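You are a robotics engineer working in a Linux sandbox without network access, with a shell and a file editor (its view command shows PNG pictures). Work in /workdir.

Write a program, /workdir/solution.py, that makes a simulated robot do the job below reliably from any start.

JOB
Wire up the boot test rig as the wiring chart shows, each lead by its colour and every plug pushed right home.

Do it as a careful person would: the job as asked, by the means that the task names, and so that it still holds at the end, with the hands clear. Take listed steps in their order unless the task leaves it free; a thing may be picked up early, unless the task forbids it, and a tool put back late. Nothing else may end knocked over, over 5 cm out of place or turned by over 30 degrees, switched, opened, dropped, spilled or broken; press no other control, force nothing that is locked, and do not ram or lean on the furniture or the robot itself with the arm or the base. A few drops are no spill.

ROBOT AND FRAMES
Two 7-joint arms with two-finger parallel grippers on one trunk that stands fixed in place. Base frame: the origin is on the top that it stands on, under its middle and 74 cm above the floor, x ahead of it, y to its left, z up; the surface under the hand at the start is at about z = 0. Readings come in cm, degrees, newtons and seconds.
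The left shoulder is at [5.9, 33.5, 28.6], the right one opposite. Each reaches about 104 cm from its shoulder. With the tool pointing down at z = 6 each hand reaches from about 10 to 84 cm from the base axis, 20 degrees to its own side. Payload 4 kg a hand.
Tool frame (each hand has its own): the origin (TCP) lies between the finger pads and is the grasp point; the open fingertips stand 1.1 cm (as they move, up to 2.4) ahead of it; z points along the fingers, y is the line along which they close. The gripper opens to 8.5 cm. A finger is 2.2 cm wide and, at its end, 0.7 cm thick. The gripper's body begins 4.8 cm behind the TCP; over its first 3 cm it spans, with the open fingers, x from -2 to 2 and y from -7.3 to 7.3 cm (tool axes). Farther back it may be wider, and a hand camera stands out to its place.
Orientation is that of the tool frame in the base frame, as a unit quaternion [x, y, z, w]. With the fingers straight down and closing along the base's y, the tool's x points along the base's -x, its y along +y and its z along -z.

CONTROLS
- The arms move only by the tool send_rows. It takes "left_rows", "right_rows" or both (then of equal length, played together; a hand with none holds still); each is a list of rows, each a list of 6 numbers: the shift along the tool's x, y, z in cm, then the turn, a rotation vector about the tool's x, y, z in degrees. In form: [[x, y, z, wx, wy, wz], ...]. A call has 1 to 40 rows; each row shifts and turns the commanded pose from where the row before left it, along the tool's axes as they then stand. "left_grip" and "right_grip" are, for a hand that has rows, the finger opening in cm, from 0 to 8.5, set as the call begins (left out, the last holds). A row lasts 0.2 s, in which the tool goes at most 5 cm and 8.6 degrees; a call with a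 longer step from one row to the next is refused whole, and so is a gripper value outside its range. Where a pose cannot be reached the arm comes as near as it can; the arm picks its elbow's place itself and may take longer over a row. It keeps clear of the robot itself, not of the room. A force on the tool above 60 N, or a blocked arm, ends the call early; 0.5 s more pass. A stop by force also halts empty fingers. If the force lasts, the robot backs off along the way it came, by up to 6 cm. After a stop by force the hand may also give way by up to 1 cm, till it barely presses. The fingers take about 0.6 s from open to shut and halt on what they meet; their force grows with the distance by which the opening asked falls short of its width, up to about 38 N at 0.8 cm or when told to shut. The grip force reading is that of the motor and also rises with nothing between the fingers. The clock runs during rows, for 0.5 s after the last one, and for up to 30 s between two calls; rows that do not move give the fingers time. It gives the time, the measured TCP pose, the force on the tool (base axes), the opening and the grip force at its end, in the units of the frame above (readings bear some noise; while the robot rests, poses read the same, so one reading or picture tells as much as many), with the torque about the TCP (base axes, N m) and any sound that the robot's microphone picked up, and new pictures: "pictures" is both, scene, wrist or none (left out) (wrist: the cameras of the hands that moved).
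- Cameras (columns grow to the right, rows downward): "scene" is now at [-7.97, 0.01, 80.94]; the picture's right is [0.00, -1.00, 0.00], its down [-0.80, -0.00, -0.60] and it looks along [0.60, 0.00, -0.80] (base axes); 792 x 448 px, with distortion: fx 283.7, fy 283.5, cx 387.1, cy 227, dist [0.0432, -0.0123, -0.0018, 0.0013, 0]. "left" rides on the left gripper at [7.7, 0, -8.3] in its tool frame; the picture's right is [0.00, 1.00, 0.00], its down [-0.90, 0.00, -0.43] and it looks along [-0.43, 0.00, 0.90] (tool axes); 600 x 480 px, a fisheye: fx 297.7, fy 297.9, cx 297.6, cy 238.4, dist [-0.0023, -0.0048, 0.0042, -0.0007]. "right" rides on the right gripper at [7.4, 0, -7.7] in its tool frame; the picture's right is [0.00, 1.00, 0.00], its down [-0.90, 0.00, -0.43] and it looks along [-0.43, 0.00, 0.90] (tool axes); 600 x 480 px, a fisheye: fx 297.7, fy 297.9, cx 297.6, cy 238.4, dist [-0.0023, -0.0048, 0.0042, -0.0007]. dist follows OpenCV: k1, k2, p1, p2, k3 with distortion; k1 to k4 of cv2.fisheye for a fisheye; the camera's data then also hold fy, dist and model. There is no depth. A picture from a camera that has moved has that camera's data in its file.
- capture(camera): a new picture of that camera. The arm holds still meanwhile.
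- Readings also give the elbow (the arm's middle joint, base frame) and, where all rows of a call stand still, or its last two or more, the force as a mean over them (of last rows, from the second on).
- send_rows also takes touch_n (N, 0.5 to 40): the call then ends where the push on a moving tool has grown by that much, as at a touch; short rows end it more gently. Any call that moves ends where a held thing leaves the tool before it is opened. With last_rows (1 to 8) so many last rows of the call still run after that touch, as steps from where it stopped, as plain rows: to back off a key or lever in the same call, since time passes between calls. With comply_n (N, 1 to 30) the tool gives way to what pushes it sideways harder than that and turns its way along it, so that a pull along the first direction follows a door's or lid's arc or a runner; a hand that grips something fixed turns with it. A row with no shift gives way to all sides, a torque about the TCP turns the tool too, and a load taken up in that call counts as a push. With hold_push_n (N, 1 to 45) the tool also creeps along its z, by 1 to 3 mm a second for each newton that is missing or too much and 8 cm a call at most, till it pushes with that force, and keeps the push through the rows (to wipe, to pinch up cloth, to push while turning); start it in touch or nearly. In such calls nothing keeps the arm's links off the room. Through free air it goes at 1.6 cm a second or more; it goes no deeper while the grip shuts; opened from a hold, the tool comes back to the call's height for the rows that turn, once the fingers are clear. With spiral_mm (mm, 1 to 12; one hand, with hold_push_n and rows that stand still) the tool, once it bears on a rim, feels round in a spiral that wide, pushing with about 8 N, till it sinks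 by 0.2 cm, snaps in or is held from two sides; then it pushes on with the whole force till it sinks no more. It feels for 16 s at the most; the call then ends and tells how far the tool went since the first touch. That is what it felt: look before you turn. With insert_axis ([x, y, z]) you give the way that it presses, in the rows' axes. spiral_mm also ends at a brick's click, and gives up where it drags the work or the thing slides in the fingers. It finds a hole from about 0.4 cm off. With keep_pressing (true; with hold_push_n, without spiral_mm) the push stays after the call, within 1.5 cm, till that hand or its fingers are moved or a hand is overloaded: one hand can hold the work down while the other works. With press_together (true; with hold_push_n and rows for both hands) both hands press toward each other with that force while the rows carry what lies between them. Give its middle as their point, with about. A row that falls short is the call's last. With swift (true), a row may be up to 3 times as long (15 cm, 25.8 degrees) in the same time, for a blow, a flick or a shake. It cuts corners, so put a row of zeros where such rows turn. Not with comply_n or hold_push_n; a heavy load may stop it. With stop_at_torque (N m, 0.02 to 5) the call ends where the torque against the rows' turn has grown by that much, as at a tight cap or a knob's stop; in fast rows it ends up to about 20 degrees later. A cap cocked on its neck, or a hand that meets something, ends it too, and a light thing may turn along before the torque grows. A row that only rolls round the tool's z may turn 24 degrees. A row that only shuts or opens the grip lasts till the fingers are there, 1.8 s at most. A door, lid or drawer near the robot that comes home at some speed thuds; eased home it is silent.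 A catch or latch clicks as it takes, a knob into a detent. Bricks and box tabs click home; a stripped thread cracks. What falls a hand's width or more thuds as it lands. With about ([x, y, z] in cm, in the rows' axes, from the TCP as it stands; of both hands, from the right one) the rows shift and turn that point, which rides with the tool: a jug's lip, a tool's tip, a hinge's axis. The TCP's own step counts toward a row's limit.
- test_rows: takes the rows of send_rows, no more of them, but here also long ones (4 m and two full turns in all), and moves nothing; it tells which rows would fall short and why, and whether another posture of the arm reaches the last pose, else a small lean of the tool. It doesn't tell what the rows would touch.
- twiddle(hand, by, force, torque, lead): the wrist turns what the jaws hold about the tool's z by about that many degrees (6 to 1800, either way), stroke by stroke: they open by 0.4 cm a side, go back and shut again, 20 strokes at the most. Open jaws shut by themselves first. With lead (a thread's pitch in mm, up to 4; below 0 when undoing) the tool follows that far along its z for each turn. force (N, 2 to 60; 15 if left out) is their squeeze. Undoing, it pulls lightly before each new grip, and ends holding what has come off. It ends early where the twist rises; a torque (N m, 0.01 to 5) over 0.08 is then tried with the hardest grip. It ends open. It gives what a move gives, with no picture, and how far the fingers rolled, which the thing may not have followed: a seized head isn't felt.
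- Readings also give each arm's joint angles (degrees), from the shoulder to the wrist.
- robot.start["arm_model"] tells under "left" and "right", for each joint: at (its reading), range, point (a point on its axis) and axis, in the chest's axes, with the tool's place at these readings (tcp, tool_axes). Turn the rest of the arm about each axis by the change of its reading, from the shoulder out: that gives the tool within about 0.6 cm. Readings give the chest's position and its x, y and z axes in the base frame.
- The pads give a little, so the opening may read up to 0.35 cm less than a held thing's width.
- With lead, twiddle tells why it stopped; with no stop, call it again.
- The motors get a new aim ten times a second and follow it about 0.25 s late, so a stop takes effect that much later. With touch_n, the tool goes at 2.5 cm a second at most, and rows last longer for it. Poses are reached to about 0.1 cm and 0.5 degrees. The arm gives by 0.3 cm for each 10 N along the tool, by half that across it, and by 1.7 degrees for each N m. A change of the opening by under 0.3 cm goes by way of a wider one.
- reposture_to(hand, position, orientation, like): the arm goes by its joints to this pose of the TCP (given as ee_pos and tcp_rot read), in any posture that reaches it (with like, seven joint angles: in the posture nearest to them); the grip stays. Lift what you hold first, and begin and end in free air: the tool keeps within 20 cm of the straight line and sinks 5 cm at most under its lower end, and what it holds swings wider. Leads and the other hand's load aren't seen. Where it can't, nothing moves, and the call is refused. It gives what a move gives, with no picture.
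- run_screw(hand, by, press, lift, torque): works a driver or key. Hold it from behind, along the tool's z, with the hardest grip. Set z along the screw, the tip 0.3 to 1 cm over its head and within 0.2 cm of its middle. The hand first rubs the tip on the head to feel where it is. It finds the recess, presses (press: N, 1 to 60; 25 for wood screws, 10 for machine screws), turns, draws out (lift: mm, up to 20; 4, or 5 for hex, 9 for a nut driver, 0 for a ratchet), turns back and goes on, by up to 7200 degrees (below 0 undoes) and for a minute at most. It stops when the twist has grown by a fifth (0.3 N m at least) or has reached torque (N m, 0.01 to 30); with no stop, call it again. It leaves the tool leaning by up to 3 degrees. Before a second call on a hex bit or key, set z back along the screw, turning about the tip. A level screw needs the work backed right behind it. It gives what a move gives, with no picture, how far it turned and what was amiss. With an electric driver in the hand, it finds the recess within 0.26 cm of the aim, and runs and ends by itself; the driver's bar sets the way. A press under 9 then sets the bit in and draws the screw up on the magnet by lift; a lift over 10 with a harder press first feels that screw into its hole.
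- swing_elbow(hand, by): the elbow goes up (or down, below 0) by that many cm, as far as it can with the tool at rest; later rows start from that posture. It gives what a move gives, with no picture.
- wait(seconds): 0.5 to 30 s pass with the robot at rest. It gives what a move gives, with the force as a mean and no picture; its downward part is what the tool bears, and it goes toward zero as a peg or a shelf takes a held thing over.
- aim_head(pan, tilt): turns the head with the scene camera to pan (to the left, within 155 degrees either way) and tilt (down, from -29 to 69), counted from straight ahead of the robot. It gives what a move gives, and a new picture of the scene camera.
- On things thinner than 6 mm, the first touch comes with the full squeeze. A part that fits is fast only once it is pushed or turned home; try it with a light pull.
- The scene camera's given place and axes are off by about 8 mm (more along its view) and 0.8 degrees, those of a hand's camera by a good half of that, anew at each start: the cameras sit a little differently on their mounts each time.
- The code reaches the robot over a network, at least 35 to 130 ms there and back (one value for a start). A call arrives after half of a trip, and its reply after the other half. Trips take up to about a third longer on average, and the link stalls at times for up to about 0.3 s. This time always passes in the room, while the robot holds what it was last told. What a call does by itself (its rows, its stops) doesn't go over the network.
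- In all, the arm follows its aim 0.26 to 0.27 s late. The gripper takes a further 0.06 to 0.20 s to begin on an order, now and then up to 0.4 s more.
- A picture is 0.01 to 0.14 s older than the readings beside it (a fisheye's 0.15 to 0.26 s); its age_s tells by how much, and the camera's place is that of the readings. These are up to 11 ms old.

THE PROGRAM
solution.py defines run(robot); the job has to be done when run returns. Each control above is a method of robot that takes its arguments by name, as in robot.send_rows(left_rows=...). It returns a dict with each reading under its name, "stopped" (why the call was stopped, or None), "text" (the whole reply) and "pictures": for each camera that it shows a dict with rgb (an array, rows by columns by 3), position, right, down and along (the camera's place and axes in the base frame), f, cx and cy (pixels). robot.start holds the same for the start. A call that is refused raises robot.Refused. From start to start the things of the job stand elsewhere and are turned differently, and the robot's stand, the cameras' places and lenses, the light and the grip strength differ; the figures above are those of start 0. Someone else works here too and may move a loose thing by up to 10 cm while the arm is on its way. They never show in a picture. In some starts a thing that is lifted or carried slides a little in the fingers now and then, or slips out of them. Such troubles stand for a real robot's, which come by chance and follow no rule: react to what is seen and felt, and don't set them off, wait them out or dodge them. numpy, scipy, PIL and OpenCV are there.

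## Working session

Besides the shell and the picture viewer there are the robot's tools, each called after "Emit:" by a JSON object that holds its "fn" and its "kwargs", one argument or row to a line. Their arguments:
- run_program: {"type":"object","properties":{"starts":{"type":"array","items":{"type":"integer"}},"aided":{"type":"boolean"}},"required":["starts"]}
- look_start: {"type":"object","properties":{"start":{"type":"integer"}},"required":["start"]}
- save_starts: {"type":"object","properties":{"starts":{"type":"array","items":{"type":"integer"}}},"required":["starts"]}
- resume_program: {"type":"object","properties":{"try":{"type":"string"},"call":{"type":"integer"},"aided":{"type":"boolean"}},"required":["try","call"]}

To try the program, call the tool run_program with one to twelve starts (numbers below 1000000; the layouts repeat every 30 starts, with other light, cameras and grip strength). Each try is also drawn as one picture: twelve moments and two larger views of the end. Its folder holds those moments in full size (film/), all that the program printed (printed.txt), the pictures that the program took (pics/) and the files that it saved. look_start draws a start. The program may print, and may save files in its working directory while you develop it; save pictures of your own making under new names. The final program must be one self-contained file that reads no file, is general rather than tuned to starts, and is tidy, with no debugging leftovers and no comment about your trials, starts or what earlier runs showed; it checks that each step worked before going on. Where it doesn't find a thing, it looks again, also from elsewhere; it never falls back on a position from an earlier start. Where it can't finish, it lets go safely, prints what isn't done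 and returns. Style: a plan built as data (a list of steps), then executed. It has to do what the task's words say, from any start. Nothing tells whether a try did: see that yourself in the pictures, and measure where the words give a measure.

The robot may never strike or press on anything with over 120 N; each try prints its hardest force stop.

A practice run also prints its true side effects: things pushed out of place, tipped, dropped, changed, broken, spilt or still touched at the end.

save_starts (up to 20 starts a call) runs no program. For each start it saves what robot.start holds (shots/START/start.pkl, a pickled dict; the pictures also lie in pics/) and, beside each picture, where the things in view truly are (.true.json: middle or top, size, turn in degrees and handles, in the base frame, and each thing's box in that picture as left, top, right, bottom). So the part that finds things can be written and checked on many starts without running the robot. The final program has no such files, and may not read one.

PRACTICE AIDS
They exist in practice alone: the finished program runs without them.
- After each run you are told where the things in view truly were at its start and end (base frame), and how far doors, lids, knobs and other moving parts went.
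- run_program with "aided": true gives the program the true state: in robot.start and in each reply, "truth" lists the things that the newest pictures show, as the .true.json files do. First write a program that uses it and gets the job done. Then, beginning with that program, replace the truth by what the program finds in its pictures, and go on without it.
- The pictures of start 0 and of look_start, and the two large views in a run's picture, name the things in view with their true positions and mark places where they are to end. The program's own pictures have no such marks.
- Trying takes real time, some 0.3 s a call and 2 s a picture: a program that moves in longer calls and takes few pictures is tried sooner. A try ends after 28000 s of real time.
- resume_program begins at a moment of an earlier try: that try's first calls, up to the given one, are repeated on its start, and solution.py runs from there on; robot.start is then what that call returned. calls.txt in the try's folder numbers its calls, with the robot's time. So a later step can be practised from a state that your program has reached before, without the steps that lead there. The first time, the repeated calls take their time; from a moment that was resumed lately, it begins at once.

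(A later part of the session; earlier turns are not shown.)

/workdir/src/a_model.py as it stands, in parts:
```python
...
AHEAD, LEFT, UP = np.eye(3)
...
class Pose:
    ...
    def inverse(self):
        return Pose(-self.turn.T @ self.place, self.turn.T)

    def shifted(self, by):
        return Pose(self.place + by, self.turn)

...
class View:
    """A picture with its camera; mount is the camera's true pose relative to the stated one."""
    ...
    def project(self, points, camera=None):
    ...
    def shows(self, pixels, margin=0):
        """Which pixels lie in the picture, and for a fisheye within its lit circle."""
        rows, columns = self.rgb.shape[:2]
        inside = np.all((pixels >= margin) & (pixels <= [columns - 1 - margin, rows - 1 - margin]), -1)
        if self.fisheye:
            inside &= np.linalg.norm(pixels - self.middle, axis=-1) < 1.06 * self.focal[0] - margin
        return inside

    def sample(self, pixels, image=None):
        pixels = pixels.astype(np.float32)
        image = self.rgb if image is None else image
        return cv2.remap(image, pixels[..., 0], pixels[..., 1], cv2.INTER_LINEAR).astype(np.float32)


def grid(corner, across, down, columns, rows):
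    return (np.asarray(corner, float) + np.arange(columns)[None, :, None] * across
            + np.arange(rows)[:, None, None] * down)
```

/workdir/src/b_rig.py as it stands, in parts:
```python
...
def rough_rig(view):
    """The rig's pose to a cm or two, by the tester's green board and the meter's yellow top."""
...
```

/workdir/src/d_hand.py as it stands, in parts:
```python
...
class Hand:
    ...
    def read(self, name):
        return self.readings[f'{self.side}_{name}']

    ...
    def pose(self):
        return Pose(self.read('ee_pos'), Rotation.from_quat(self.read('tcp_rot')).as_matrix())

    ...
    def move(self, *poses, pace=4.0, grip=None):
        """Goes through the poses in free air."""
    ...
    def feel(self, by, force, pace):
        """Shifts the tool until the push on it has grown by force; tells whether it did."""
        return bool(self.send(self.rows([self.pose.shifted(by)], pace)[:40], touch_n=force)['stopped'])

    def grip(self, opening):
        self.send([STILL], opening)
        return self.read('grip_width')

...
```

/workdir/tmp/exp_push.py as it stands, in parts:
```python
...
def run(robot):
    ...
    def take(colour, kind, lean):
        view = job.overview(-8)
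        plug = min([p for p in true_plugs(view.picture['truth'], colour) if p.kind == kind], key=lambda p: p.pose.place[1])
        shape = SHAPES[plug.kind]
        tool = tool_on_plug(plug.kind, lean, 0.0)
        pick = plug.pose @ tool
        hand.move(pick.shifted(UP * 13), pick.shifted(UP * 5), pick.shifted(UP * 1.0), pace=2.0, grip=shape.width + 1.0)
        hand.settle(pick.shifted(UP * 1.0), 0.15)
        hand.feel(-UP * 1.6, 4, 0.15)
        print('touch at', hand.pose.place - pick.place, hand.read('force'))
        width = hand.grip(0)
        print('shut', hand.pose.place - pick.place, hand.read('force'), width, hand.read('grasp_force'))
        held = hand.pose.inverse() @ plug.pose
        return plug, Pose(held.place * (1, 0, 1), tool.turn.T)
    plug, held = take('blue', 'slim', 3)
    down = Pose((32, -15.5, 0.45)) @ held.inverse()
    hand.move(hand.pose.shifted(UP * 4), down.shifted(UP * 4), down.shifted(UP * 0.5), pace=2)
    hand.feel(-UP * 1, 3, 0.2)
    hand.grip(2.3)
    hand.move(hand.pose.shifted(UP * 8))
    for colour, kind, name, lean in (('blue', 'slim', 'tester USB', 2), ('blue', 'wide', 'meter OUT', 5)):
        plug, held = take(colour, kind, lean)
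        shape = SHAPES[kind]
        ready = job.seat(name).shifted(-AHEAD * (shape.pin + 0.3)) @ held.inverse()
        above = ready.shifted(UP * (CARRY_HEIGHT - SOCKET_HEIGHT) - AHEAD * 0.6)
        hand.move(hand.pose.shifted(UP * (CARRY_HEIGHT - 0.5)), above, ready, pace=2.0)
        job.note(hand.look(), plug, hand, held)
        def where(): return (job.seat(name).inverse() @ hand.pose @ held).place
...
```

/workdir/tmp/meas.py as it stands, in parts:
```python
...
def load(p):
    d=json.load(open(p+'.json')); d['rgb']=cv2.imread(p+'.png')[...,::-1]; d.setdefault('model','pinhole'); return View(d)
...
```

Emit:
{"fn": "run_program", "kwargs": {
  "starts": [7],
  "aided": true
}}

```text
start 7: the program crashed; ended at 28 s after 11 calls; force stops 0; side effects: none; picture: runs/011_start7/film.png
truly, at the start (base frame, cm): black lead middle [23.4, 20.9, 0.2]; black banana plug middle [34.3, 23.0, 0.6], turned -103.0 degrees; black banana plug middle [32.2, 14.2, 0.6], turned -103.0 degrees; red lead middle [23.4, -7.2, 0.2]; red banana plug middle [32.1, -0.4, 0.6], turned -76.0 degrees; red banana plug middle [34.4, -9.1, 0.6], turned -76.0 degrees; blue lead middle [14.1, -8.3, 0.3]; blue slim usb plug middle [24.1, -4.4, 0.5], turned -92.0 degrees; blue wide usb plug middle [23.6, -13.4, 0.5], turned -94.0 degrees; white lead middle [21.7, -36.2, 0.2]; white slim usb plug middle [27.5, -27.2, 0.4], turned -57.0 degrees; white wide usb plug middle [32.4, -34.7, 0.5], turned -57.0 degrees
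truly, at the end (base frame, cm): black lead middle [23.4, 20.9, 0.2]; black banana plug middle [34.3, 23.0, 0.6], turned -103.0 degrees; black banana plug middle [32.2, 14.2, 0.6], turned -103.0 degrees; red lead middle [23.4, -7.2, 0.2]; red banana plug middle [32.1, -0.4, 0.6], turned -76.0 degrees; red banana plug middle [34.4, -9.1, 0.6], turned -76.0 degrees; blue lead middle [15.1, -9.0, 0.3]; blue slim usb plug middle [25.9, -7.3, 0.4], turned -99.0 degrees; blue wide usb plug middle [23.5, -13.4, 0.5], turned -91.0 degrees; white lead middle [21.7, -36.2, 0.2]; white slim usb plug middle [27.5, -27.2, 0.4], turned -57.0 degrees; white wide usb plug middle [32.4, -34.7, 0.5], turned -57.0 degrees
ELBOW right [17.62, -48.37, 66.26]
touch at [ 0.04 -0.02  0.26] [-1.1, -0.8, 1.8]
shut [ 0.04 -0.04  0.32] [0.8, -0.2, 2.0] 1.31 40.7
Traceback (most recent call last):
  File "solution.py", line 637, in run
    hand.move(hand.pose.shifted(UP * 4), down.shifted(UP * 4), down.shifted(UP * 0.5), pace=2)
    ~~~~~~~~~^^^^^^^^^^^^^^^^^^^^^^^^^^^^^^^^^^^^^^^^^^^^^^^^^^^^^^^^^^^^^^^^^^^^^^^^^^^^^^^^^
  File "solution.py", line 388, in move
    raise Setback(f'the {self.side} arm was {stopped}')
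<run_path>.Setback: the left arm was stopped in row 8 (left hand): the held thing left the tool; the commanded pose is now the measured one
```

```bash
cd /workdir; cat runs/011_start7/printed.txt | cut -c1-330
```

```text
ELBOW right [17.62, -48.37, 66.26]
touch at [ 0.04 -0.02  0.26] [-1.1, -0.8, 1.8]
shut [ 0.04 -0.04  0.32] [0.8, -0.2, 2.0] 1.31 40.7
Traceback (most recent call last):
  File "solution.py", line 637, in run
    hand.move(hand.pose.shifted(UP * 4), down.shifted(UP * 4), down.shifted(UP * 0.5), pace=2)
    ~~~~~~~~~^^^^^^^^^^^^^^^^^^^^^^^^^^^^^^^^^^^^^^^^^^^^^^^^^^^^^^^^^^^^^^^^^^^^^^^^^^^^^^^^^
  File "solution.py", line 388, in move
    raise Setback(f'the {self.side} arm was {stopped}')
<run_path>.Setback: the left arm was stopped in row 8 (left hand): the held thing left the tool; the commanded pose is now the measured one
```

```bash
cd /workdir; python - <<'EOF'
s=open('tmp/exp_push.py').read()
s=s.replace("""        hand.feel(-UP * 1.6, 4, 0.15)
""","""        hand.feel(-UP * 0.55, 3, 0.2)
        print('first', hand.pose.place - pick.place, hand.read('force'))
        print('narrow', hand.grip(shape.width + 0.25))
        hand.feel(-UP * 0.9, 4, 0.15)
""")
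s=s.replace("""    down = Pose((32, -15.5, 0.45)) @ held.inverse()
    hand.move(hand.pose.shifted(UP * 4), down.shifted(UP * 4), down.shifted(UP * 0.5), pace=2)
    hand.feel(-UP * 1, 3, 0.2)
    hand.grip(2.3)
""","""    hand.move(hand.pose.shifted(UP * 0.15 - LEFT * 2.5), pace=1)
    print('dragged', hand.read('grip_width'))
    hand.grip(2.3)
""")
open('tmp/exp_push.py','w').write(s)
EOF
cat src/a_model.py src/b_rig.py src/d_hand.py src/e_job.py src/dev_truth.py tmp/exp_push.py > solution.py
```

```text
(no output)
```

Emit:
{"fn": "run_program", "kwargs": {
  "starts": [7],
  "aided": true
}}

```text
start 7: the program ran to its end; ended at 289 s after 217 calls; force stops 0; side effects: none; picture: runs/012_start7/film.png
truly, at the start (base frame, cm): black lead middle [23.4, 20.9, 0.2]; black banana plug middle [34.3, 23.0, 0.6], turned -103.0 degrees; black banana plug middle [32.2, 14.2, 0.6], turned -103.0 degrees; red lead middle [23.4, -7.2, 0.2]; red banana plug middle [32.1, -0.4, 0.6], turned -76.0 degrees; red banana plug middle [34.4, -9.1, 0.6], turned -76.0 degrees; blue lead middle [14.1, -8.3, 0.3]; blue slim usb plug middle [24.1, -4.4, 0.5], turned -92.0 degrees; blue wide usb plug middle [23.6, -13.4, 0.5], turned -94.0 degrees; white lead middle [21.7, -36.2, 0.2]; white slim usb plug middle [27.5, -27.2, 0.4], turned -57.0 degrees; white wide usb plug middle [32.4, -34.7, 0.5], turned -57.0 degrees
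truly, at the end (base frame, cm): black lead middle [23.4, 20.9, 0.2]; black banana plug middle [34.3, 23.0, 0.6], turned -103.0 degrees; black banana plug middle [32.2, 14.2, 0.6], turned -103.0 degrees; red lead middle [23.4, -7.2, 0.2]; red banana plug middle [32.1, -0.4, 0.6], turned -76.0 degrees; red banana plug middle [34.4, -9.1, 0.6], turned -76.0 degrees; blue lead middle [29.3, -16.0, 2.5]; blue slim usb plug middle [38.5, -10.5, 5.0], turned -90.0 degrees; blue wide usb plug middle [38.6, -21.6, 4.9], turned -90.0 degrees; white lead middle [21.7, -36.2, 0.2]; white slim usb plug middle [27.5, -27.2, 0.4], turned -57.0 degrees; white wide usb plug middle [32.4, -34.7, 0.5], turned -57.0 degrees
e (0, -0.1) from [-1.27 -0.06 -0.1 ] to [-0.75 -0.05 -0.06] in 0.15 False [-3.2, 2.1, 3.7] [0.05, -0.02, 0.0] 1.6
   in hand 24 true-est [ 0.05 -0.05  0.04] 0 90 w 1.6
wide (0.2, 0) from [-1.17  0.18  0.  ] to [-0.7   0.04 -0.03] in 0.2 False [-4.0, -1.3, -2.3] [-0.03, 0.14, -0.03] 1.6
   in hand 25 true-est [0.02 0.04 0.03] 0 89 w 1.6
wide (-0.2, 0) from [-1.19 -0.17 -0.02] to [-0.91 -0.25 -0.08] in -0.01 False [-5.9, 1.1, 0.5] [0.02, 0.08, 0.0] 1.6
   in hand 26 true-est [ 0.05 -0.05  0.02] 0 90 w 1.6
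wide (0, 0.2) from [-1.2  -0.04  0.19] to [-0.73  0.05 -0.01] in 0.17 True [0.8, -0.9, -1.6] [-0.03, 0.04, -0.04] 1.6
   in hand 27 true-est [-0.04 -0.04  0.03] 0 89 w 1.6
wide (0, -0.2) from [-1.21 -0.03 -0.21] to [-0.65 -0.03 -0.08] in 0.25 False [-4.3, 0.9, 0.6] [0.01, 0.06, 0.05] 1.6
   in hand 28 true-est [-0.02  0.01  0.1 ] 0 91 w 1.6
wide (0.3, 0) from [-1.23  0.28 -0.  ] to [-0.9   0.21 -0.03] in 0.0 False [-5.5, -1.1, 0.0] [0.01, 0.14, -0.01] 1.6
   in hand 29 true-est [ 0.03 -0.02  0.1 ] 0 91 w 1.6
wide (0, 0.3) from [-1.26  0.03  0.31] to [-0.89 -0.05  0.28] in 0.01 False [-6.0, 0.7, -0.3] [0.01, 0.09, -0.01] 1.6
   in hand 30 true-est [ 0.03 -0.05  0.09] 0 91 w 1.6
wide (0, -0.3) from [-1.2   0.01 -0.26] to [-0.68 -0.02 -0.2 ] in 0.22 False [-4.9, 0.5, 3.1] [0.01, -0.02, 0.01] 1.6
   in hand 31 true-est [ 0.03 -0.02  0.07] 0 93 w 1.6
   step [-1.09  0.04 -0.03] [-0.3, -0.6, 0.1] None
   step [-0.96 -0.02 -0.02] [-0.9, 0.4, 0.1] None
   step [-0.9  -0.03 -0.21] [0.0, -1.0, -3.1] None
   step [-0.77 -0.05 -0.22] [-2.5, -0.1, -5.2] None
   step [-0.7  -0.03 -0.2 ] [-3.4, -0.8, -5.4] None
   step [-0.68 -0.03 -0.22] [-3.5, 1.4, -5.5] None
   step [-0.66 -0.03 -0.21] [-4.7, 0.3, -4.3] None
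   step [-0.62 -0.03 -0.21] [-6.7, 1.9, -5.3] None
   step [-0.56 -0.02 -0.2 ] [-7.4, 2.3, -3.1] None
   step [-0.52 -0.02 -0.21] [-8.6, 2.5, -2.5] None
   step [-0.49 -0.01 -0.21] [-8.9, 1.2, -3.7] None
   step [-0.45 -0.01 -0.2 ] [-10.6, 1.5, -3.2] None
   step [-0.43  0.01 -0.2 ] [-11.3, 2.4, -3.2] None
   step [-0.34 -0.02 -0.19] [-11.6, 2.9, -3.9] None
   step [-0.13 -0.   -0.19] [-11.3, 3.1, -3.4] snap
   step [ 0.01 -0.02 -0.2 ] [-12.3, 3.6, -2.6] None
   step [ 0.01 -0.02 -0.21] [-14.3, 4.6, -2.1] None
   step [ 0.01 -0.02 -0.21] [-14.0, 5.3, -0.3] None
   in hand 32 true-est [0.02 0.02 0.11] 1 92 w 1.6
tug False [ 0.01 -0.02 -0.21] [1.9, -0.9, -3.1]
   in hand 33 true-est [-0.08  0.02  0.11] 0 93 w 1.6
again [-0.   -0.02 -0.21] [-3.3, 2.4, -0.3] None None
```

```bash
cd /workdir; cat runs/012_start7/printed.txt | cut -c1-330
```

```text
ELBOW right [17.62, -48.37, 66.16]
first [ 0.15 -0.    0.41] [0.6, 0.3, 0.0]
narrow 1.49
touch at [ 0.08  0.03 -0.03] [-0.8, -0.1, 0.9]
shut [ 0.09  0.02 -0.03] [1.1, 0.2, 1.1] 1.29 40.8
dragged 1.28
first [-0.01  0.01  0.42] [0.5, -1.0, -0.8]
narrow 1.58
touch at [-0.05 -0.01 -0.03] [-0.2, -0.2, -0.3]
shut [-0.04 -0.01 -0.03] [-0.5, 0.6, 0.4] 1.28 41.3
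   in hand 3 true-est [-0.02 -0.02 -0.04] 0 87 w 1.28
slim (0, 0) from [-1.    0.05  0.01] to [-0.6   0.01  0.08] in 0.1 False [-4.9, 0.2, 4.4] [-0.01, 0.02, -0.04] 1.28
   in hand 4 true-est [ 0.02 -0.03 -0.07] 0 89 w 1.28
slim (0.1, 0) from [-1.02  0.1   0.02] to [-0.62  0.07  0.08] in 0.08 False [-5.2, 0.6, 0.8] [0.01, 0.1, -0.02] 1.28
   in hand 5 true-est [ 0.03 -0.02 -0.07] 0 89 w 1.28
slim (-0.1, 0) from [-1.03 -0.12  0.04] to [-0.65 -0.13  0.08] in 0.05 False [-5.1, 0.3, 0.8] [-0.02, 0.08, 0.03] 1.28
   in hand 6 true-est [-0.02  0.02 -0.08] 0 89 w 1.28
slim (0, 0.1) from [-0.99 -0.    0.13] to [-0.62 -0.01  0.1 ] in 0.08 False [-3.3, 0.4, 1.1] [0.0, 0.05, 0.02] 1.28
   in hand 7 true-est [-0.01  0.    0.01] 0 88 w 1.28
slim (0, -0.1) from [-0.99  0.   -0.13] to [-0.72  0.01 -0.22] in -0.02 False [-4.3, 0.5, 0.4] [0.0, 0.06, -0.02] 1.28
   in hand 8 true-est [ 0.07 -0.03  0.03] 0 89 w 1.28
slim (0.2, 0) from [-1.02  0.17 -0.01] to [-0.64  0.12 -0.02] in 0.06 False [-4.0, -0.8, 0.0] [0.02, 0.06, -0.01] 1.28
   in hand 9 true-est [-0.02 -0.01  0.03] 0 91 w 1.28
slim (-0.2, 0) from [-1.02 -0.21  0.03] to [-0.7  -0.19 -0.04] in -0.0 False [-4.6, 0.5, 1.2] [0.02, 0.04, -0.01] 1.28
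   in hand 10 true-est [ 0.02 -0.05  0.03] 0 91 w 1.28
slim (0, 0.2) from [-1.01  0.01  0.18] to [-0.63 -0.05  0.06] in 0.07 True [-0.4, -0.9, -2.1] [0.04, 0.07, -0.02] 1.31
   in hand 11 true-est [ 0.05 -0.02 -0.03] 0 89 w 1.31
slim (0, -0.2) from [-1.    0.02 -0.18] to [-0.68 -0.02 -0.26] in 0.02 False [-5.0, 0.8, 0.4] [0.02, 0.08, -0.01] 1.28
   in hand 12 true-est [ 0.03  0.03 -0.04] 0 90 w 1.28
slim (0.3, 0) from [-1.03  0.3   0.02] to [-0.69  0.28 -0.01] in 0.01 False [-5.2, 1.2, -0.1] [0.0, 0.13, 0.07] 1.28
   in hand 13 true-est [0.03 0.04 0.01] 0 89 w 1.28
slim (0, 0.3) from [-0.97  0.01  0.32] to [-0.68  0.02  0.32] in 0.02 False [-5.0, 1.3, -0.7] [0.02, 0.08, 0.02] 1.28
   in hand 14 true-est [ 0.03  0.   -0.01] 0 89 w 1.28
slim (0, -0.3) from [-0.96 -0.   -0.41] to [-0.68 -0.   -0.35] in 0.02 False [-4.5, 0.3, 1.0] [-0.01, 0.08, 0.03] 1.37
   in hand 15 true-est [ 0.03 -0.   -0.04] 0 89 w 1.37
   step [-0.89  0.03 -0.02] [-0.5, 0.8, 0.6] None
   step [-0.83  0.02 -0.09] [-0.6, 0.3, -1.4] None
   step [-0.68 -0.   -0.07] [-2.4, 0.7, -2.4] None
   step [-0.61  0.01 -0.1 ] [-3.6, 0.5, -2.4] None
   step [-0.58  0.   -0.11] [-4.5, -0.4, -1.2] None
   step [-0.57  0.   -0.11] [-5.6, -0.5, -2.5] None
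   step [-0.53  0.03 -0.07] [-6.2, 0.4, -1.7] None
   step [-0.47  0.   -0.09] [-7.8, 0.6, -1.6] None
   step [-0.44 -0.01 -0.09] [-7.9, 1.7, -1.4] None
   step [-0.37 -0.02 -0.11] [-10.0, 2.6, -1.1] None
   step [-0.12 -0.05 -0.07] [-8.1, 0.2, -1.2] snap
   step [-0.03 -0.04 -0.08] [-9.3, 1.8, -0.5] None
   step [-0.02 -0.04 -0.07] [-10.6, 0.6, -0.1] None
   step [-0.02 -0.04 -0.07] [-11.9, 1.9, 0.9] None
   step [-0.02 -0.03 -0.07] [-14.2, 3.0, 1.0] None
   step [-0.01 -0.04 -0.06] [-15.3, 3.1, 1.0] None
   in hand 16 true-est [-0.06  0.04  0.06] 1 90 w 1.29
tug False [-0.03 -0.03 -0.07] [5.6, -3.9, -5.2]
   in hand 17 true-est [-0.04  0.03  0.07] 0 91 w 1.29
again [-0.03 -0.04 -0.07] [-3.7, 0.3, -0.7] None None
first [ 0.06 -0.05  0.56] [-0.5, 0.0, 0.2]
narrow 1.87
touch at [ 0.02 -0.08  0.  ] [0.4, 0.7, 0.5]
shut [ 0.03 -0.07  0.02] [0.1, 0.3, 0.6] 1.6 40.7
   in hand 19 true-est [ 0.02 -0.07  0.05] 0 89 w 1.6
wide (0, 0) from [-1.18  0.09 -0.06] to [-0.94  0.06  0.02] in -0.04 True [0.3, 0.6, 1.0] [0.03, 0.0, -0.02] 1.6
   in hand 20 true-est [-0.04 -0.    0.02] 0 89 w 1.6
wide (0.1, 0) from [-1.23  0.1  -0.02] to [-0.71  0.03 -0.  ] in 0.19 False [-4.8, -0.2, -0.7] [-0.03, 0.1, 0.0] 1.6
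   in hand 21 true-est [-0.02 -0.01 -0.  ] 0 89 w 1.6
wide (-0.1, 0) from [-1.2  -0.13  0.  ] to [-0.7  -0.02  0.01] in 0.2 False [-4.8, 1.0, -1.4] [0.03, 0.1, 0.04] 1.6
   in hand 22 true-est [-0.02  0.01  0.08] 0 89 w 1.6
wide (0, 0.1) from [-1.23 -0.02  0.12] to [-0.69 -0.03 -0.01] in 0.21 False [-4.9, 0.5, -0.6] [0.03, 0.11, 0.04] 1.6
   in hand 23 true-est [ 0.01 -0.03  0.03] 0 90 w 1.6
wide (0, -0.1) from [-1.27 -0.06 -0.1 ] to [-0.75 -0.05 -0.06] in 0.15 False [-3.2, 2.1, 3.7] [0.05, -0.02, 0.0] 1.6
   in hand 24 true-est [ 0.05 -0.05  0.04] 0 90 w 1.6
wide (0.2, 0) from [-1.17  0.18  0.  ] to [-0.7   0.04 -0.03] in 0.2 False [-4.0, -1.3, -2.3] [-0.03, 0.14, -0.03] 1.6
   in hand 25 true-est [0.02 0.04 0.03] 0 89 w 1.6
wide (-0.2, 0) from [-1.19 -0.17 -0.02] to [-0.91 -0.25 -0.08] in -0.01 False [-5.9, 1.1, 0.5] [0.02, 0.08, 0.0] 1.6
   in hand 26 true-est [ 0.05 -0.05  0.02] 0 90 w 1.6
wide (0, 0.2) from [-1.2  -0.04  0.19] to [-0.73  0.05 -0.01] in 0.17 True [0.8, -0.9, -1.6] [-0.03, 0.04, -0.04] 1.6
   in hand 27 true-est [-0.04 -0.04  0.03] 0 89 w 1.6
wide (0, -0.2) from [-1.21 -0.03 -0.21] to [-0.65 -0.03 -0.08] in 0.25 False [-4.3, 0.9, 0.6] [0.01, 0.06, 0.05] 1.6
   in hand 28 true-est [-0.02  0.01  0.1 ] 0 91 w 1.6
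wide (0.3, 0) from [-1.23  0.28 -0.  ] to [-0.9   0.21 -0.03] in 0.0 False [-5.5, -1.1, 0.0] [0.01, 0.14, -0.01] 1.6
   in hand 29 true-est [ 0.03 -0.02  0.1 ] 0 91 w 1.6
wide (0, 0.3) from [-1.26  0.03  0.31] to [-0.89 -0.05  0.28] in 0.01 False [-6.0, 0.7, -0.3] [0.01, 0.09, -0.01] 1.6
   in hand 30 true-est [ 0.03 -0.05  0.09] 0 91 w 1.6
wide (0, -0.3) from [-1.2   0.01 -0.26] to [-0.68 -0.02 -0.2 ] in 0.22 False [-4.9, 0.5, 3.1] [0.01, -0.02, 0.01] 1.6
   in hand 31 true-est [ 0.03 -0.02  0.07] 0 93 w 1.6
   step [-1.09  0.04 -0.03] [-0.3, -0.6, 0.1] None
   step [-0.96 -0.02 -0.02] [-0.9, 0.4, 0.1] None
   step [-0.9  -0.03 -0.21] [0.0, -1.0, -3.1] None
   step [-0.77 -0.05 -0.22] [-2.5, -0.1, -5.2] None
   step [-0.7  -0.03 -0.2 ] [-3.4, -0.8, -5.4] None
   step [-0.68 -0.03 -0.22] [-3.5, 1.4, -5.5] None
   step [-0.66 -0.03 -0.21] [-4.7, 0.3, -4.3] None
   step [-0.62 -0.03 -0.21] [-6.7, 1.9, -5.3] None
   step [-0.56 -0.02 -0.2 ] [-7.4, 2.3, -3.1] None
   step [-0.52 -0.02 -0.21] [-8.6, 2.5, -2.5] None
   step [-0.49 -0.01 -0.21] [-8.9, 1.2, -3.7] None
   step [-0.45 -0.01 -0.2 ] [-10.6, 1.5, -3.2] None
   step [-0.43  0.01 -0.2 ] [-11.3, 2.4, -3.2] None
   step [-0.34 -0.02 -0.19] [-11.6, 2.9, -3.9] None
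   step [-0.13 -0.   -0.19] [-11.3, 3.1, -3.4] snap
   step [ 0.01 -0.02 -0.2 ] [-12.3, 3.6, -2.6] None
   step [ 0.01 -0.02 -0.21] [-14.3, 4.6, -2.1] None
   step [ 0.01 -0.02 -0.21] [-14.0, 5.3, -0.3] None
   in hand 32 true-est [0.02 0.02 0.11] 1 92 w 1.6
tug False [ 0.01 -0.02 -0.21] [1.9, -0.9, -3.1]
   in hand 33 true-est [-0.08  0.02  0.11] 0 93 w 1.6
again [-0.   -0.02 -0.21] [-3.3, 2.4, -0.3] None None
```

```bash
cd /workdir; cat > tmp/col.py <<'EOF'
import pickle,sys
for f in ('a_model','b_rig','d_hand'): exec(open(f'src/{f}.py').read())
ims=[]
for s in map(int,sys.argv[1:]):
    st=pickle.load(open(f'shots/{s}/start.pkl','rb'))
    rig=rough_rig(View(st['pictures']['scene']))
    for side in ('left','right'):
        v=View(st['pictures'][side])
        step=0.1
        sp=grid((rig.place[0],v.camera.place[1]+25,0.4),-LEFT*step,-AHEAD*step,500,260)
        px=v.project(sp); rgb=v.sample(px)
        small=cv2.resize(rgb,None,fx=0.25,fy=0.25,interpolation=cv2.INTER_AREA).astype(np.uint8)
        bg=cv2.resize(cv2.medianBlur(small,13).astype(np.float32),rgb.shape[1::-1])
        rel=(rgb+1)/(bg+1)
        ims.append(np.hstack([rgb,np.clip(rel*100,0,255)]).astype(np.uint8)[...,::-1])
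        print(s,side,np.median(bg.reshape(-1,3),0))
cv2.imwrite('tmp/m.png',np.vstack([np.hstack(ims[i:i+2]) for i in range(0,len(ims),2)]))
EOF
python tmp/col.py 3 9 14 18 22 25
```

```text
3 left [163.875   171.17188 178.04688]
3 right [130.64844 141.      147.     ]
9 left [127.765625 126.       121.      ]
9 right [126.953125 126.953125 128.39062 ]
14 left [154.76562 162.39062 181.57812]
14 right [123.625   133.23438 153.73438]
18 left [135.    139.    139.625]
18 right [199.73438 208.      216.     ]
22 left [130.125   135.      144.90625]
22 right [125.234375 135.04688  147.25    ]
25 left [131.42188 126.625   129.89062]
25 right [104.703125 108.       116.625   ]
```

View /workdir/tmp/m.png

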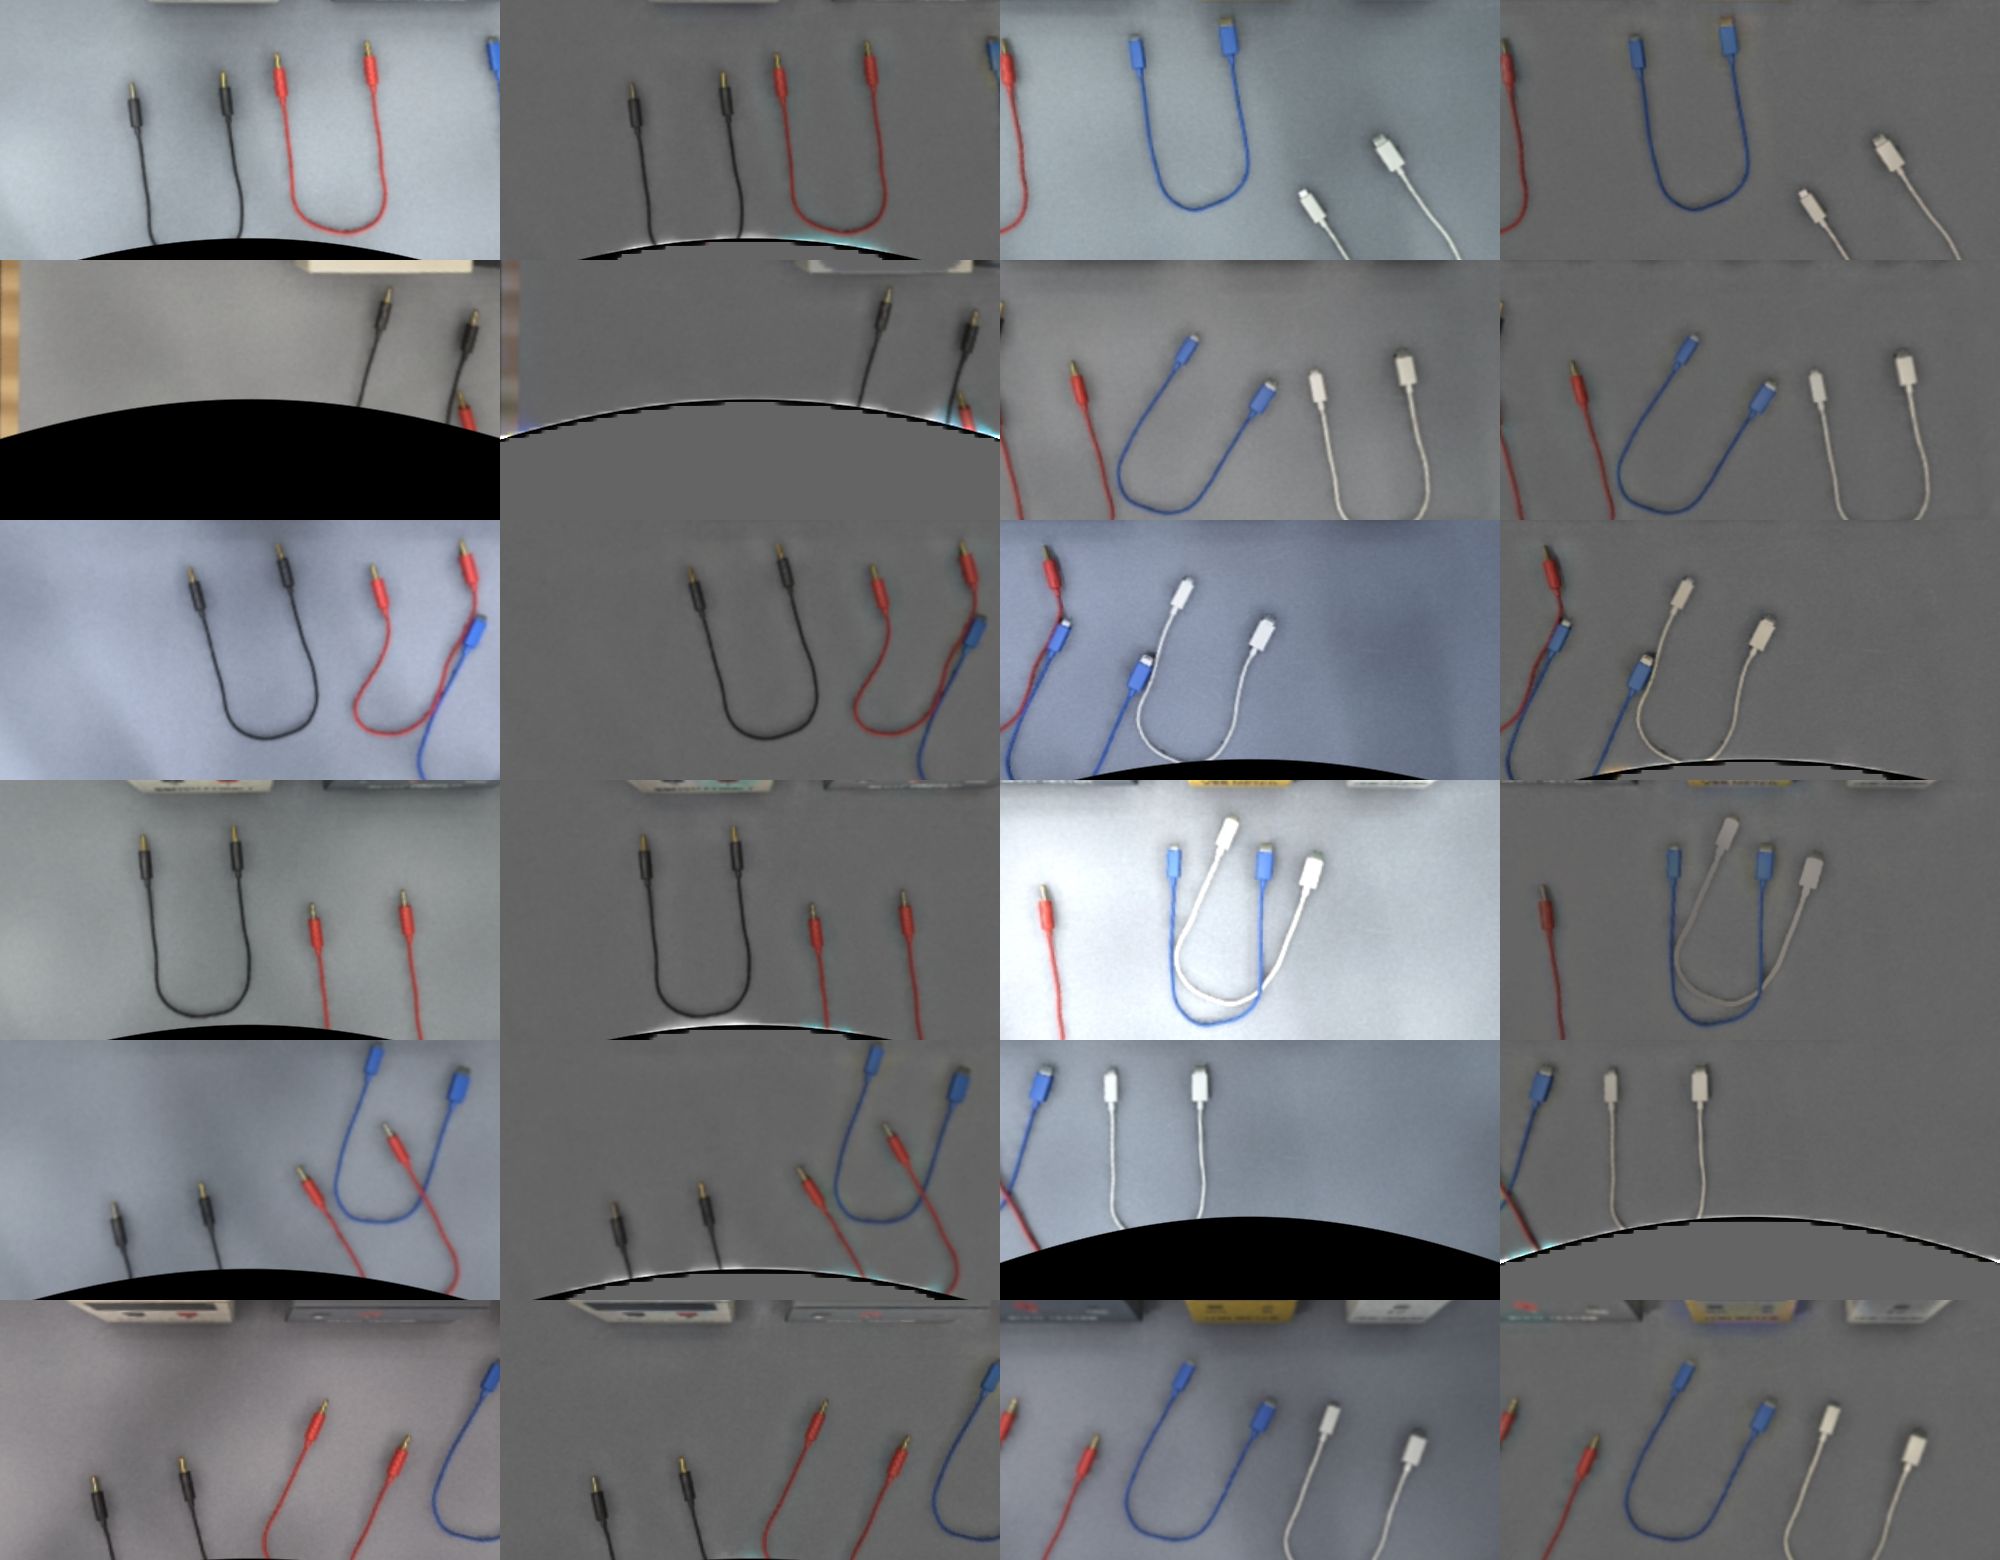

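```bash
cd /workdir; cat > tmp/col2.py <<'EOF'
import pickle,sys,json
for f in ('a_model','b_rig','d_hand'): exec(open(f'src/{f}.py').read())
np.set_printoptions(precision=2,suppress=True,linewidth=200)
for s in range(30):
    st=pickle.load(open(f'shots/{s}/start.pkl','rb'))
    rig=rough_rig(View(st['pictures']['scene']))
    for side in ('left','right'):
        v=View(st['pictures'][side])
        step=0.1
        x0=rig.place[0]-2; y0=v.camera.place[1]+25
        sp=grid((x0,y0,0.6),-LEFT*step,-AHEAD*step,500,260)
        px=v.project(sp); rgb=v.sample(px); ok=v.shows(px,15)
        small=cv2.resize(rgb,None,fx=0.25,fy=0.25,interpolation=cv2.INTER_AREA).astype(np.uint8)
        bg=cv2.resize(cv2.medianBlur(small,13).astype(np.float32),rgb.shape[1::-1])
        rel=cv2.blur((rgb+1)/(bg+1),(5,5))
        out={}
        for t in json.load(open(f'shots/{s}/pics/000_{side}.true.json')):
            if 'plug' not in t['name']: continue
            c=t['name'].split()[0]; r=int((x0-t['centre'][0])/step); k=int((y0-t['centre'][1])/step)
            if not(20<r<240 and 20<k<480) or not ok[r-20:r+20,k-20:k+20].all(): continue
            p=rel[r-20:r+20,k-20:k+20].reshape(-1,3)
            sc={'white':p.min(1),'black':-p.max(1),'red':p[:,0]-p[:,1],'blue':p[:,2]-p[:,0]}[c]
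            out[c]=p[np.argsort(-sc)[:60]].mean(0)
        g=bg[ok].mean(1)
        noise=np.median(abs(rgb-cv2.GaussianBlur(rgb,(0,0),4))[ok])*1.48
        print(s,side[0],np.percentile(g,[5,50,95]).round(),'n%.1f'%noise,' '.join(f'{c[:3]}{o}' for c,o in out.items()))
EOF
python tmp/col2.py
```

```text
Traceback (most recent call last):
  File "/workdir/tmp/col2.py", line 18, in <module>
    if 'plug' not in t['name']: continue
                     ~^^^^^^^^
TypeError: string indices must be integers, not 'str'
```

```bash
cd /workdir; head -c 400 shots/0/pics/000_left.true.json; sed -i "s|json.load(open(f'shots/{s}/pics/000_{side}.true.json')):|[x for v_ in json.load(open(f'shots/{s}/pics/000_{side}.true.json')).values() if isinstance(v_,list) for x in v_]:|" tmp/col2.py; python tmp/col2.py
```

```text
{"time_s": 0.0, "things": [{"name": "black lead", "centre": [27.0, 26.0, 0.2], "corners": [[35.6, 23.4, 0.6], [33.6, 32.1, 0.6], [21.8, 28.5, 0.2], [23.0, 21.9, 0.2]], "top_z": 0.6, "box": [328, 7, 413, 113]}, {"name": "black banana plug", "centre": [35.9, 32.7, 0.6], "size": [1.2, 1.2, 5.2], "yaw": -77.0, "tilt": 90, "foot_top_z": [0.0, 1.2], "box": [406, 98, 419, 135]}, {"name": "black banana pl0 l [116. 146. 162.] n1.7 bla[0.4  0.4  0.39] red[1.46 0.6  0.53] blu[0.51 0.78 1.25]
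0 r [117. 130. 166.] n1.7 blu[0.72 0.93 1.32] whi[1.96 1.89 1.73]
1 l [111. 136. 154.] n1.6 bla[0.39 0.38 0.37] red[1.39 0.57 0.5 ] blu[0.51 0.78 1.28]
1 r [104. 125. 149.] n1.3 red[1.43 0.63 0.57] blu[0.79 0.97 1.37] whi[2.   1.94 1.78]
2 l [115. 145. 149.] n1.3 
2 r [ 80. 110. 138.] n1.0 blu[0.78 0.98 1.41] whi[2.   1.93 1.77]
3 l [138. 176. 192.] n1.7 bla[0.48 0.47 0.46] red[1.42 0.6  0.53]
3 r [120. 143. 167.] n1.6 blu[0.63 0.87 1.3 ] whi[1.93 1.84 1.7 ]
4 l [144. 171. 187.] n1.5 bla[0.51 0.5  0.49] red[1.42 0.57 0.51] blu[0.52 0.8  1.25]
4 r [115. 129. 158.] n1.5 blu[0.74 0.96 1.36] whi[1.92 1.85 1.72]
5 l [ 98. 123. 135.] n1.5 bla[0.39 0.38 0.38] red[1.45 0.59 0.53] blu[0.51 0.84 1.33]
5 r [127. 152. 187.] n1.4 red[1.36 0.58 0.53] blu[0.78 0.99 1.4 ] whi[1.88 1.81 1.66]
6 l [109. 135. 148.] n1.5 bla[0.37 0.36 0.36]
6 r [104. 133. 163.] n1.2 blu[0.67 0.89 1.3 ] whi[1.98 1.91 1.75]
7 l [100. 126. 135.] n1.7 bla[0.47 0.47 0.47] red[1.48 0.58 0.52] blu[0.56 0.93 1.36]
7 r [ 73.  90. 112.] n1.1 red[1.42 0.56 0.5 ] blu[0.78 1.04 1.47] whi[2.   1.94 1.76]
8 l [125. 158. 167.] n1.8 
8 r [125. 152. 181.] n1.6 red[1.32 0.59 0.53] blu[0.77 0.98 1.37] whi[1.89 1.78 1.65]
9 l [120. 138. 150.] n1.3 bla[0.33 0.32 0.31]
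9 r [106. 128. 139.] n1.4 red[1.38 0.59 0.52] blu[0.73 0.95 1.36] whi[1.96 1.89 1.75]
10 l [105. 124. 134.] n1.7 bla[0.41 0.41 0.4 ]
10 r [100. 112. 122.] n1.5 red[1.37 0.56 0.5 ] blu[0.66 0.89 1.3 ] whi[1.92 1.85 1.68]
11 l [134. 163. 181.] n1.5 bla[0.43 0.44 0.43] red[1.43 0.61 0.55] blu[0.51 0.77 1.24]
11 r [106. 126. 151.] n1.5 blu[0.69 0.91 1.35] whi[1.93 1.86 1.71]
12 l [110. 140. 153.] n1.7 bla[0.46 0.45 0.45] red[1.49 0.59 0.52]
12 r [122. 138. 173.] n1.8 blu[0.8  0.98 1.39] whi[1.97 1.89 1.76]
13 l [103. 131. 143.] n1.7 bla[0.46 0.46 0.45] red[1.58 0.59 0.52] blu[0.48 0.78 1.27]
13 r [ 78. 102. 118.] n1.4 blu[0.57 0.84 1.32] whi[2.05 1.98 1.8 ]
14 l [143. 167. 183.] n1.6 bla[0.48 0.47 0.47] red[1.41 0.6  0.55] blu[0.5  0.8  1.22]
14 r [113. 140. 159.] n1.7 red[1.41 0.57 0.51] blu[0.74 0.97 1.35] whi[1.85 1.75 1.57]
15 l [102. 122. 138.] n1.7 red[1.51 0.64 0.58] blu[0.55 0.83 1.33]
15 r [ 82. 106. 131.] n1.5 blu[0.8  0.99 1.41] whi[2.08 1.99 1.8 ]
16 l [105. 131. 146.] n1.6 bla[0.41 0.41 0.4 ] red[1.47 0.6  0.53] blu[0.48 0.78 1.26]
16 r [102. 121. 156.] n1.6 red[1.39 0.56 0.5 ] blu[0.62 0.86 1.29] whi[2.07 1.97 1.79]
17 l [ 97. 120. 132.] n1.4 red[1.46 0.54 0.48]
17 r [ 92. 119. 134.] n1.2 red[1.32 0.57 0.52]
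18 l [114. 140. 157.] n1.3 bla[0.47 0.46 0.45] red[1.42 0.58 0.52]
18 r [182. 212. 249.] n2.0 red[0.98 0.45 0.4 ] blu[0.67 0.91 1.28] whi[1.44 1.39 1.34]
19 l [104. 139. 149.] n1.9 bla[0.45 0.45 0.44] red[1.65 0.66 0.58] blu[0.54 0.85 1.3 ]
19 r [108. 134. 165.] n1.7 blu[0.82 1.02 1.42] whi[2.   1.9  1.72]
20 l [100. 123. 140.] n1.4 bla[0.41 0.41 0.41] red[1.49 0.61 0.54]
20 r [110. 130. 152.] n1.1 blu[0.74 0.96 1.34] whi[2.02 1.94 1.77]
21 l [ 95. 123. 139.] n1.4 bla[0.38 0.4  0.4 ] red[1.49 0.61 0.54]
21 r [106. 118. 146.] n1.6 blu[0.77 0.95 1.34]
22 l [122. 139. 156.] n1.2 bla[0.42 0.42 0.42] red[1.44 0.58 0.52] blu[0.5  0.8  1.25]
22 r [122. 140. 169.] n1.5 blu[0.67 0.91 1.3 ] whi[1.85 1.78 1.65]
23 l [145. 163. 179.] n1.6 bla[0.39 0.4  0.4 ] red[1.36 0.59 0.53]
23 r [128. 160. 186.] n2.0 red[1.35 0.59 0.53] blu[0.74 0.95 1.32] whi[1.9  1.81 1.67]
24 l [112. 142. 155.] n1.2 bla[0.44 0.44 0.43] red[1.41 0.56 0.5 ] blu[0.56 0.81 1.27]
24 r [108. 125. 158.] n1.6 blu[0.74 0.94 1.33] whi[1.91 1.82 1.67]
25 l [104. 131. 144.] n1.5 bla[0.41 0.39 0.38] red[1.5  0.62 0.55]
25 r [ 92. 112. 139.] n1.3 red[1.47 0.62 0.56] blu[0.66 0.9  1.37] whi[2.01 1.94 1.77]
26 l [115. 136. 151.] n1.7 bla[0.49 0.48 0.47] red[1.41 0.59 0.53] blu[0.62 0.86 1.29]
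26 r [121. 148. 188.] n2.0 blu[0.79 0.98 1.36] whi[1.86 1.86 1.77]
27 l [109. 145. 154.] n1.7 bla[0.44 0.43 0.43] red[1.5  0.64 0.57] blu[0.53 0.87 1.34]
27 r [113. 126. 157.] n1.1 
28 l [104. 136. 144.] n1.6 
28 r [ 94. 120. 146.] n1.7 blu[0.79 0.96 1.39] whi[1.91 1.86 1.73]
29 l [106. 129. 139.] n1.2 bla[0.48 0.48 0.46] red[1.38 0.57 0.51]
29 r [103. 130. 150.] n1.6 blu[0.7  0.91 1.34] whi[2.04 1.95 1.77]
```

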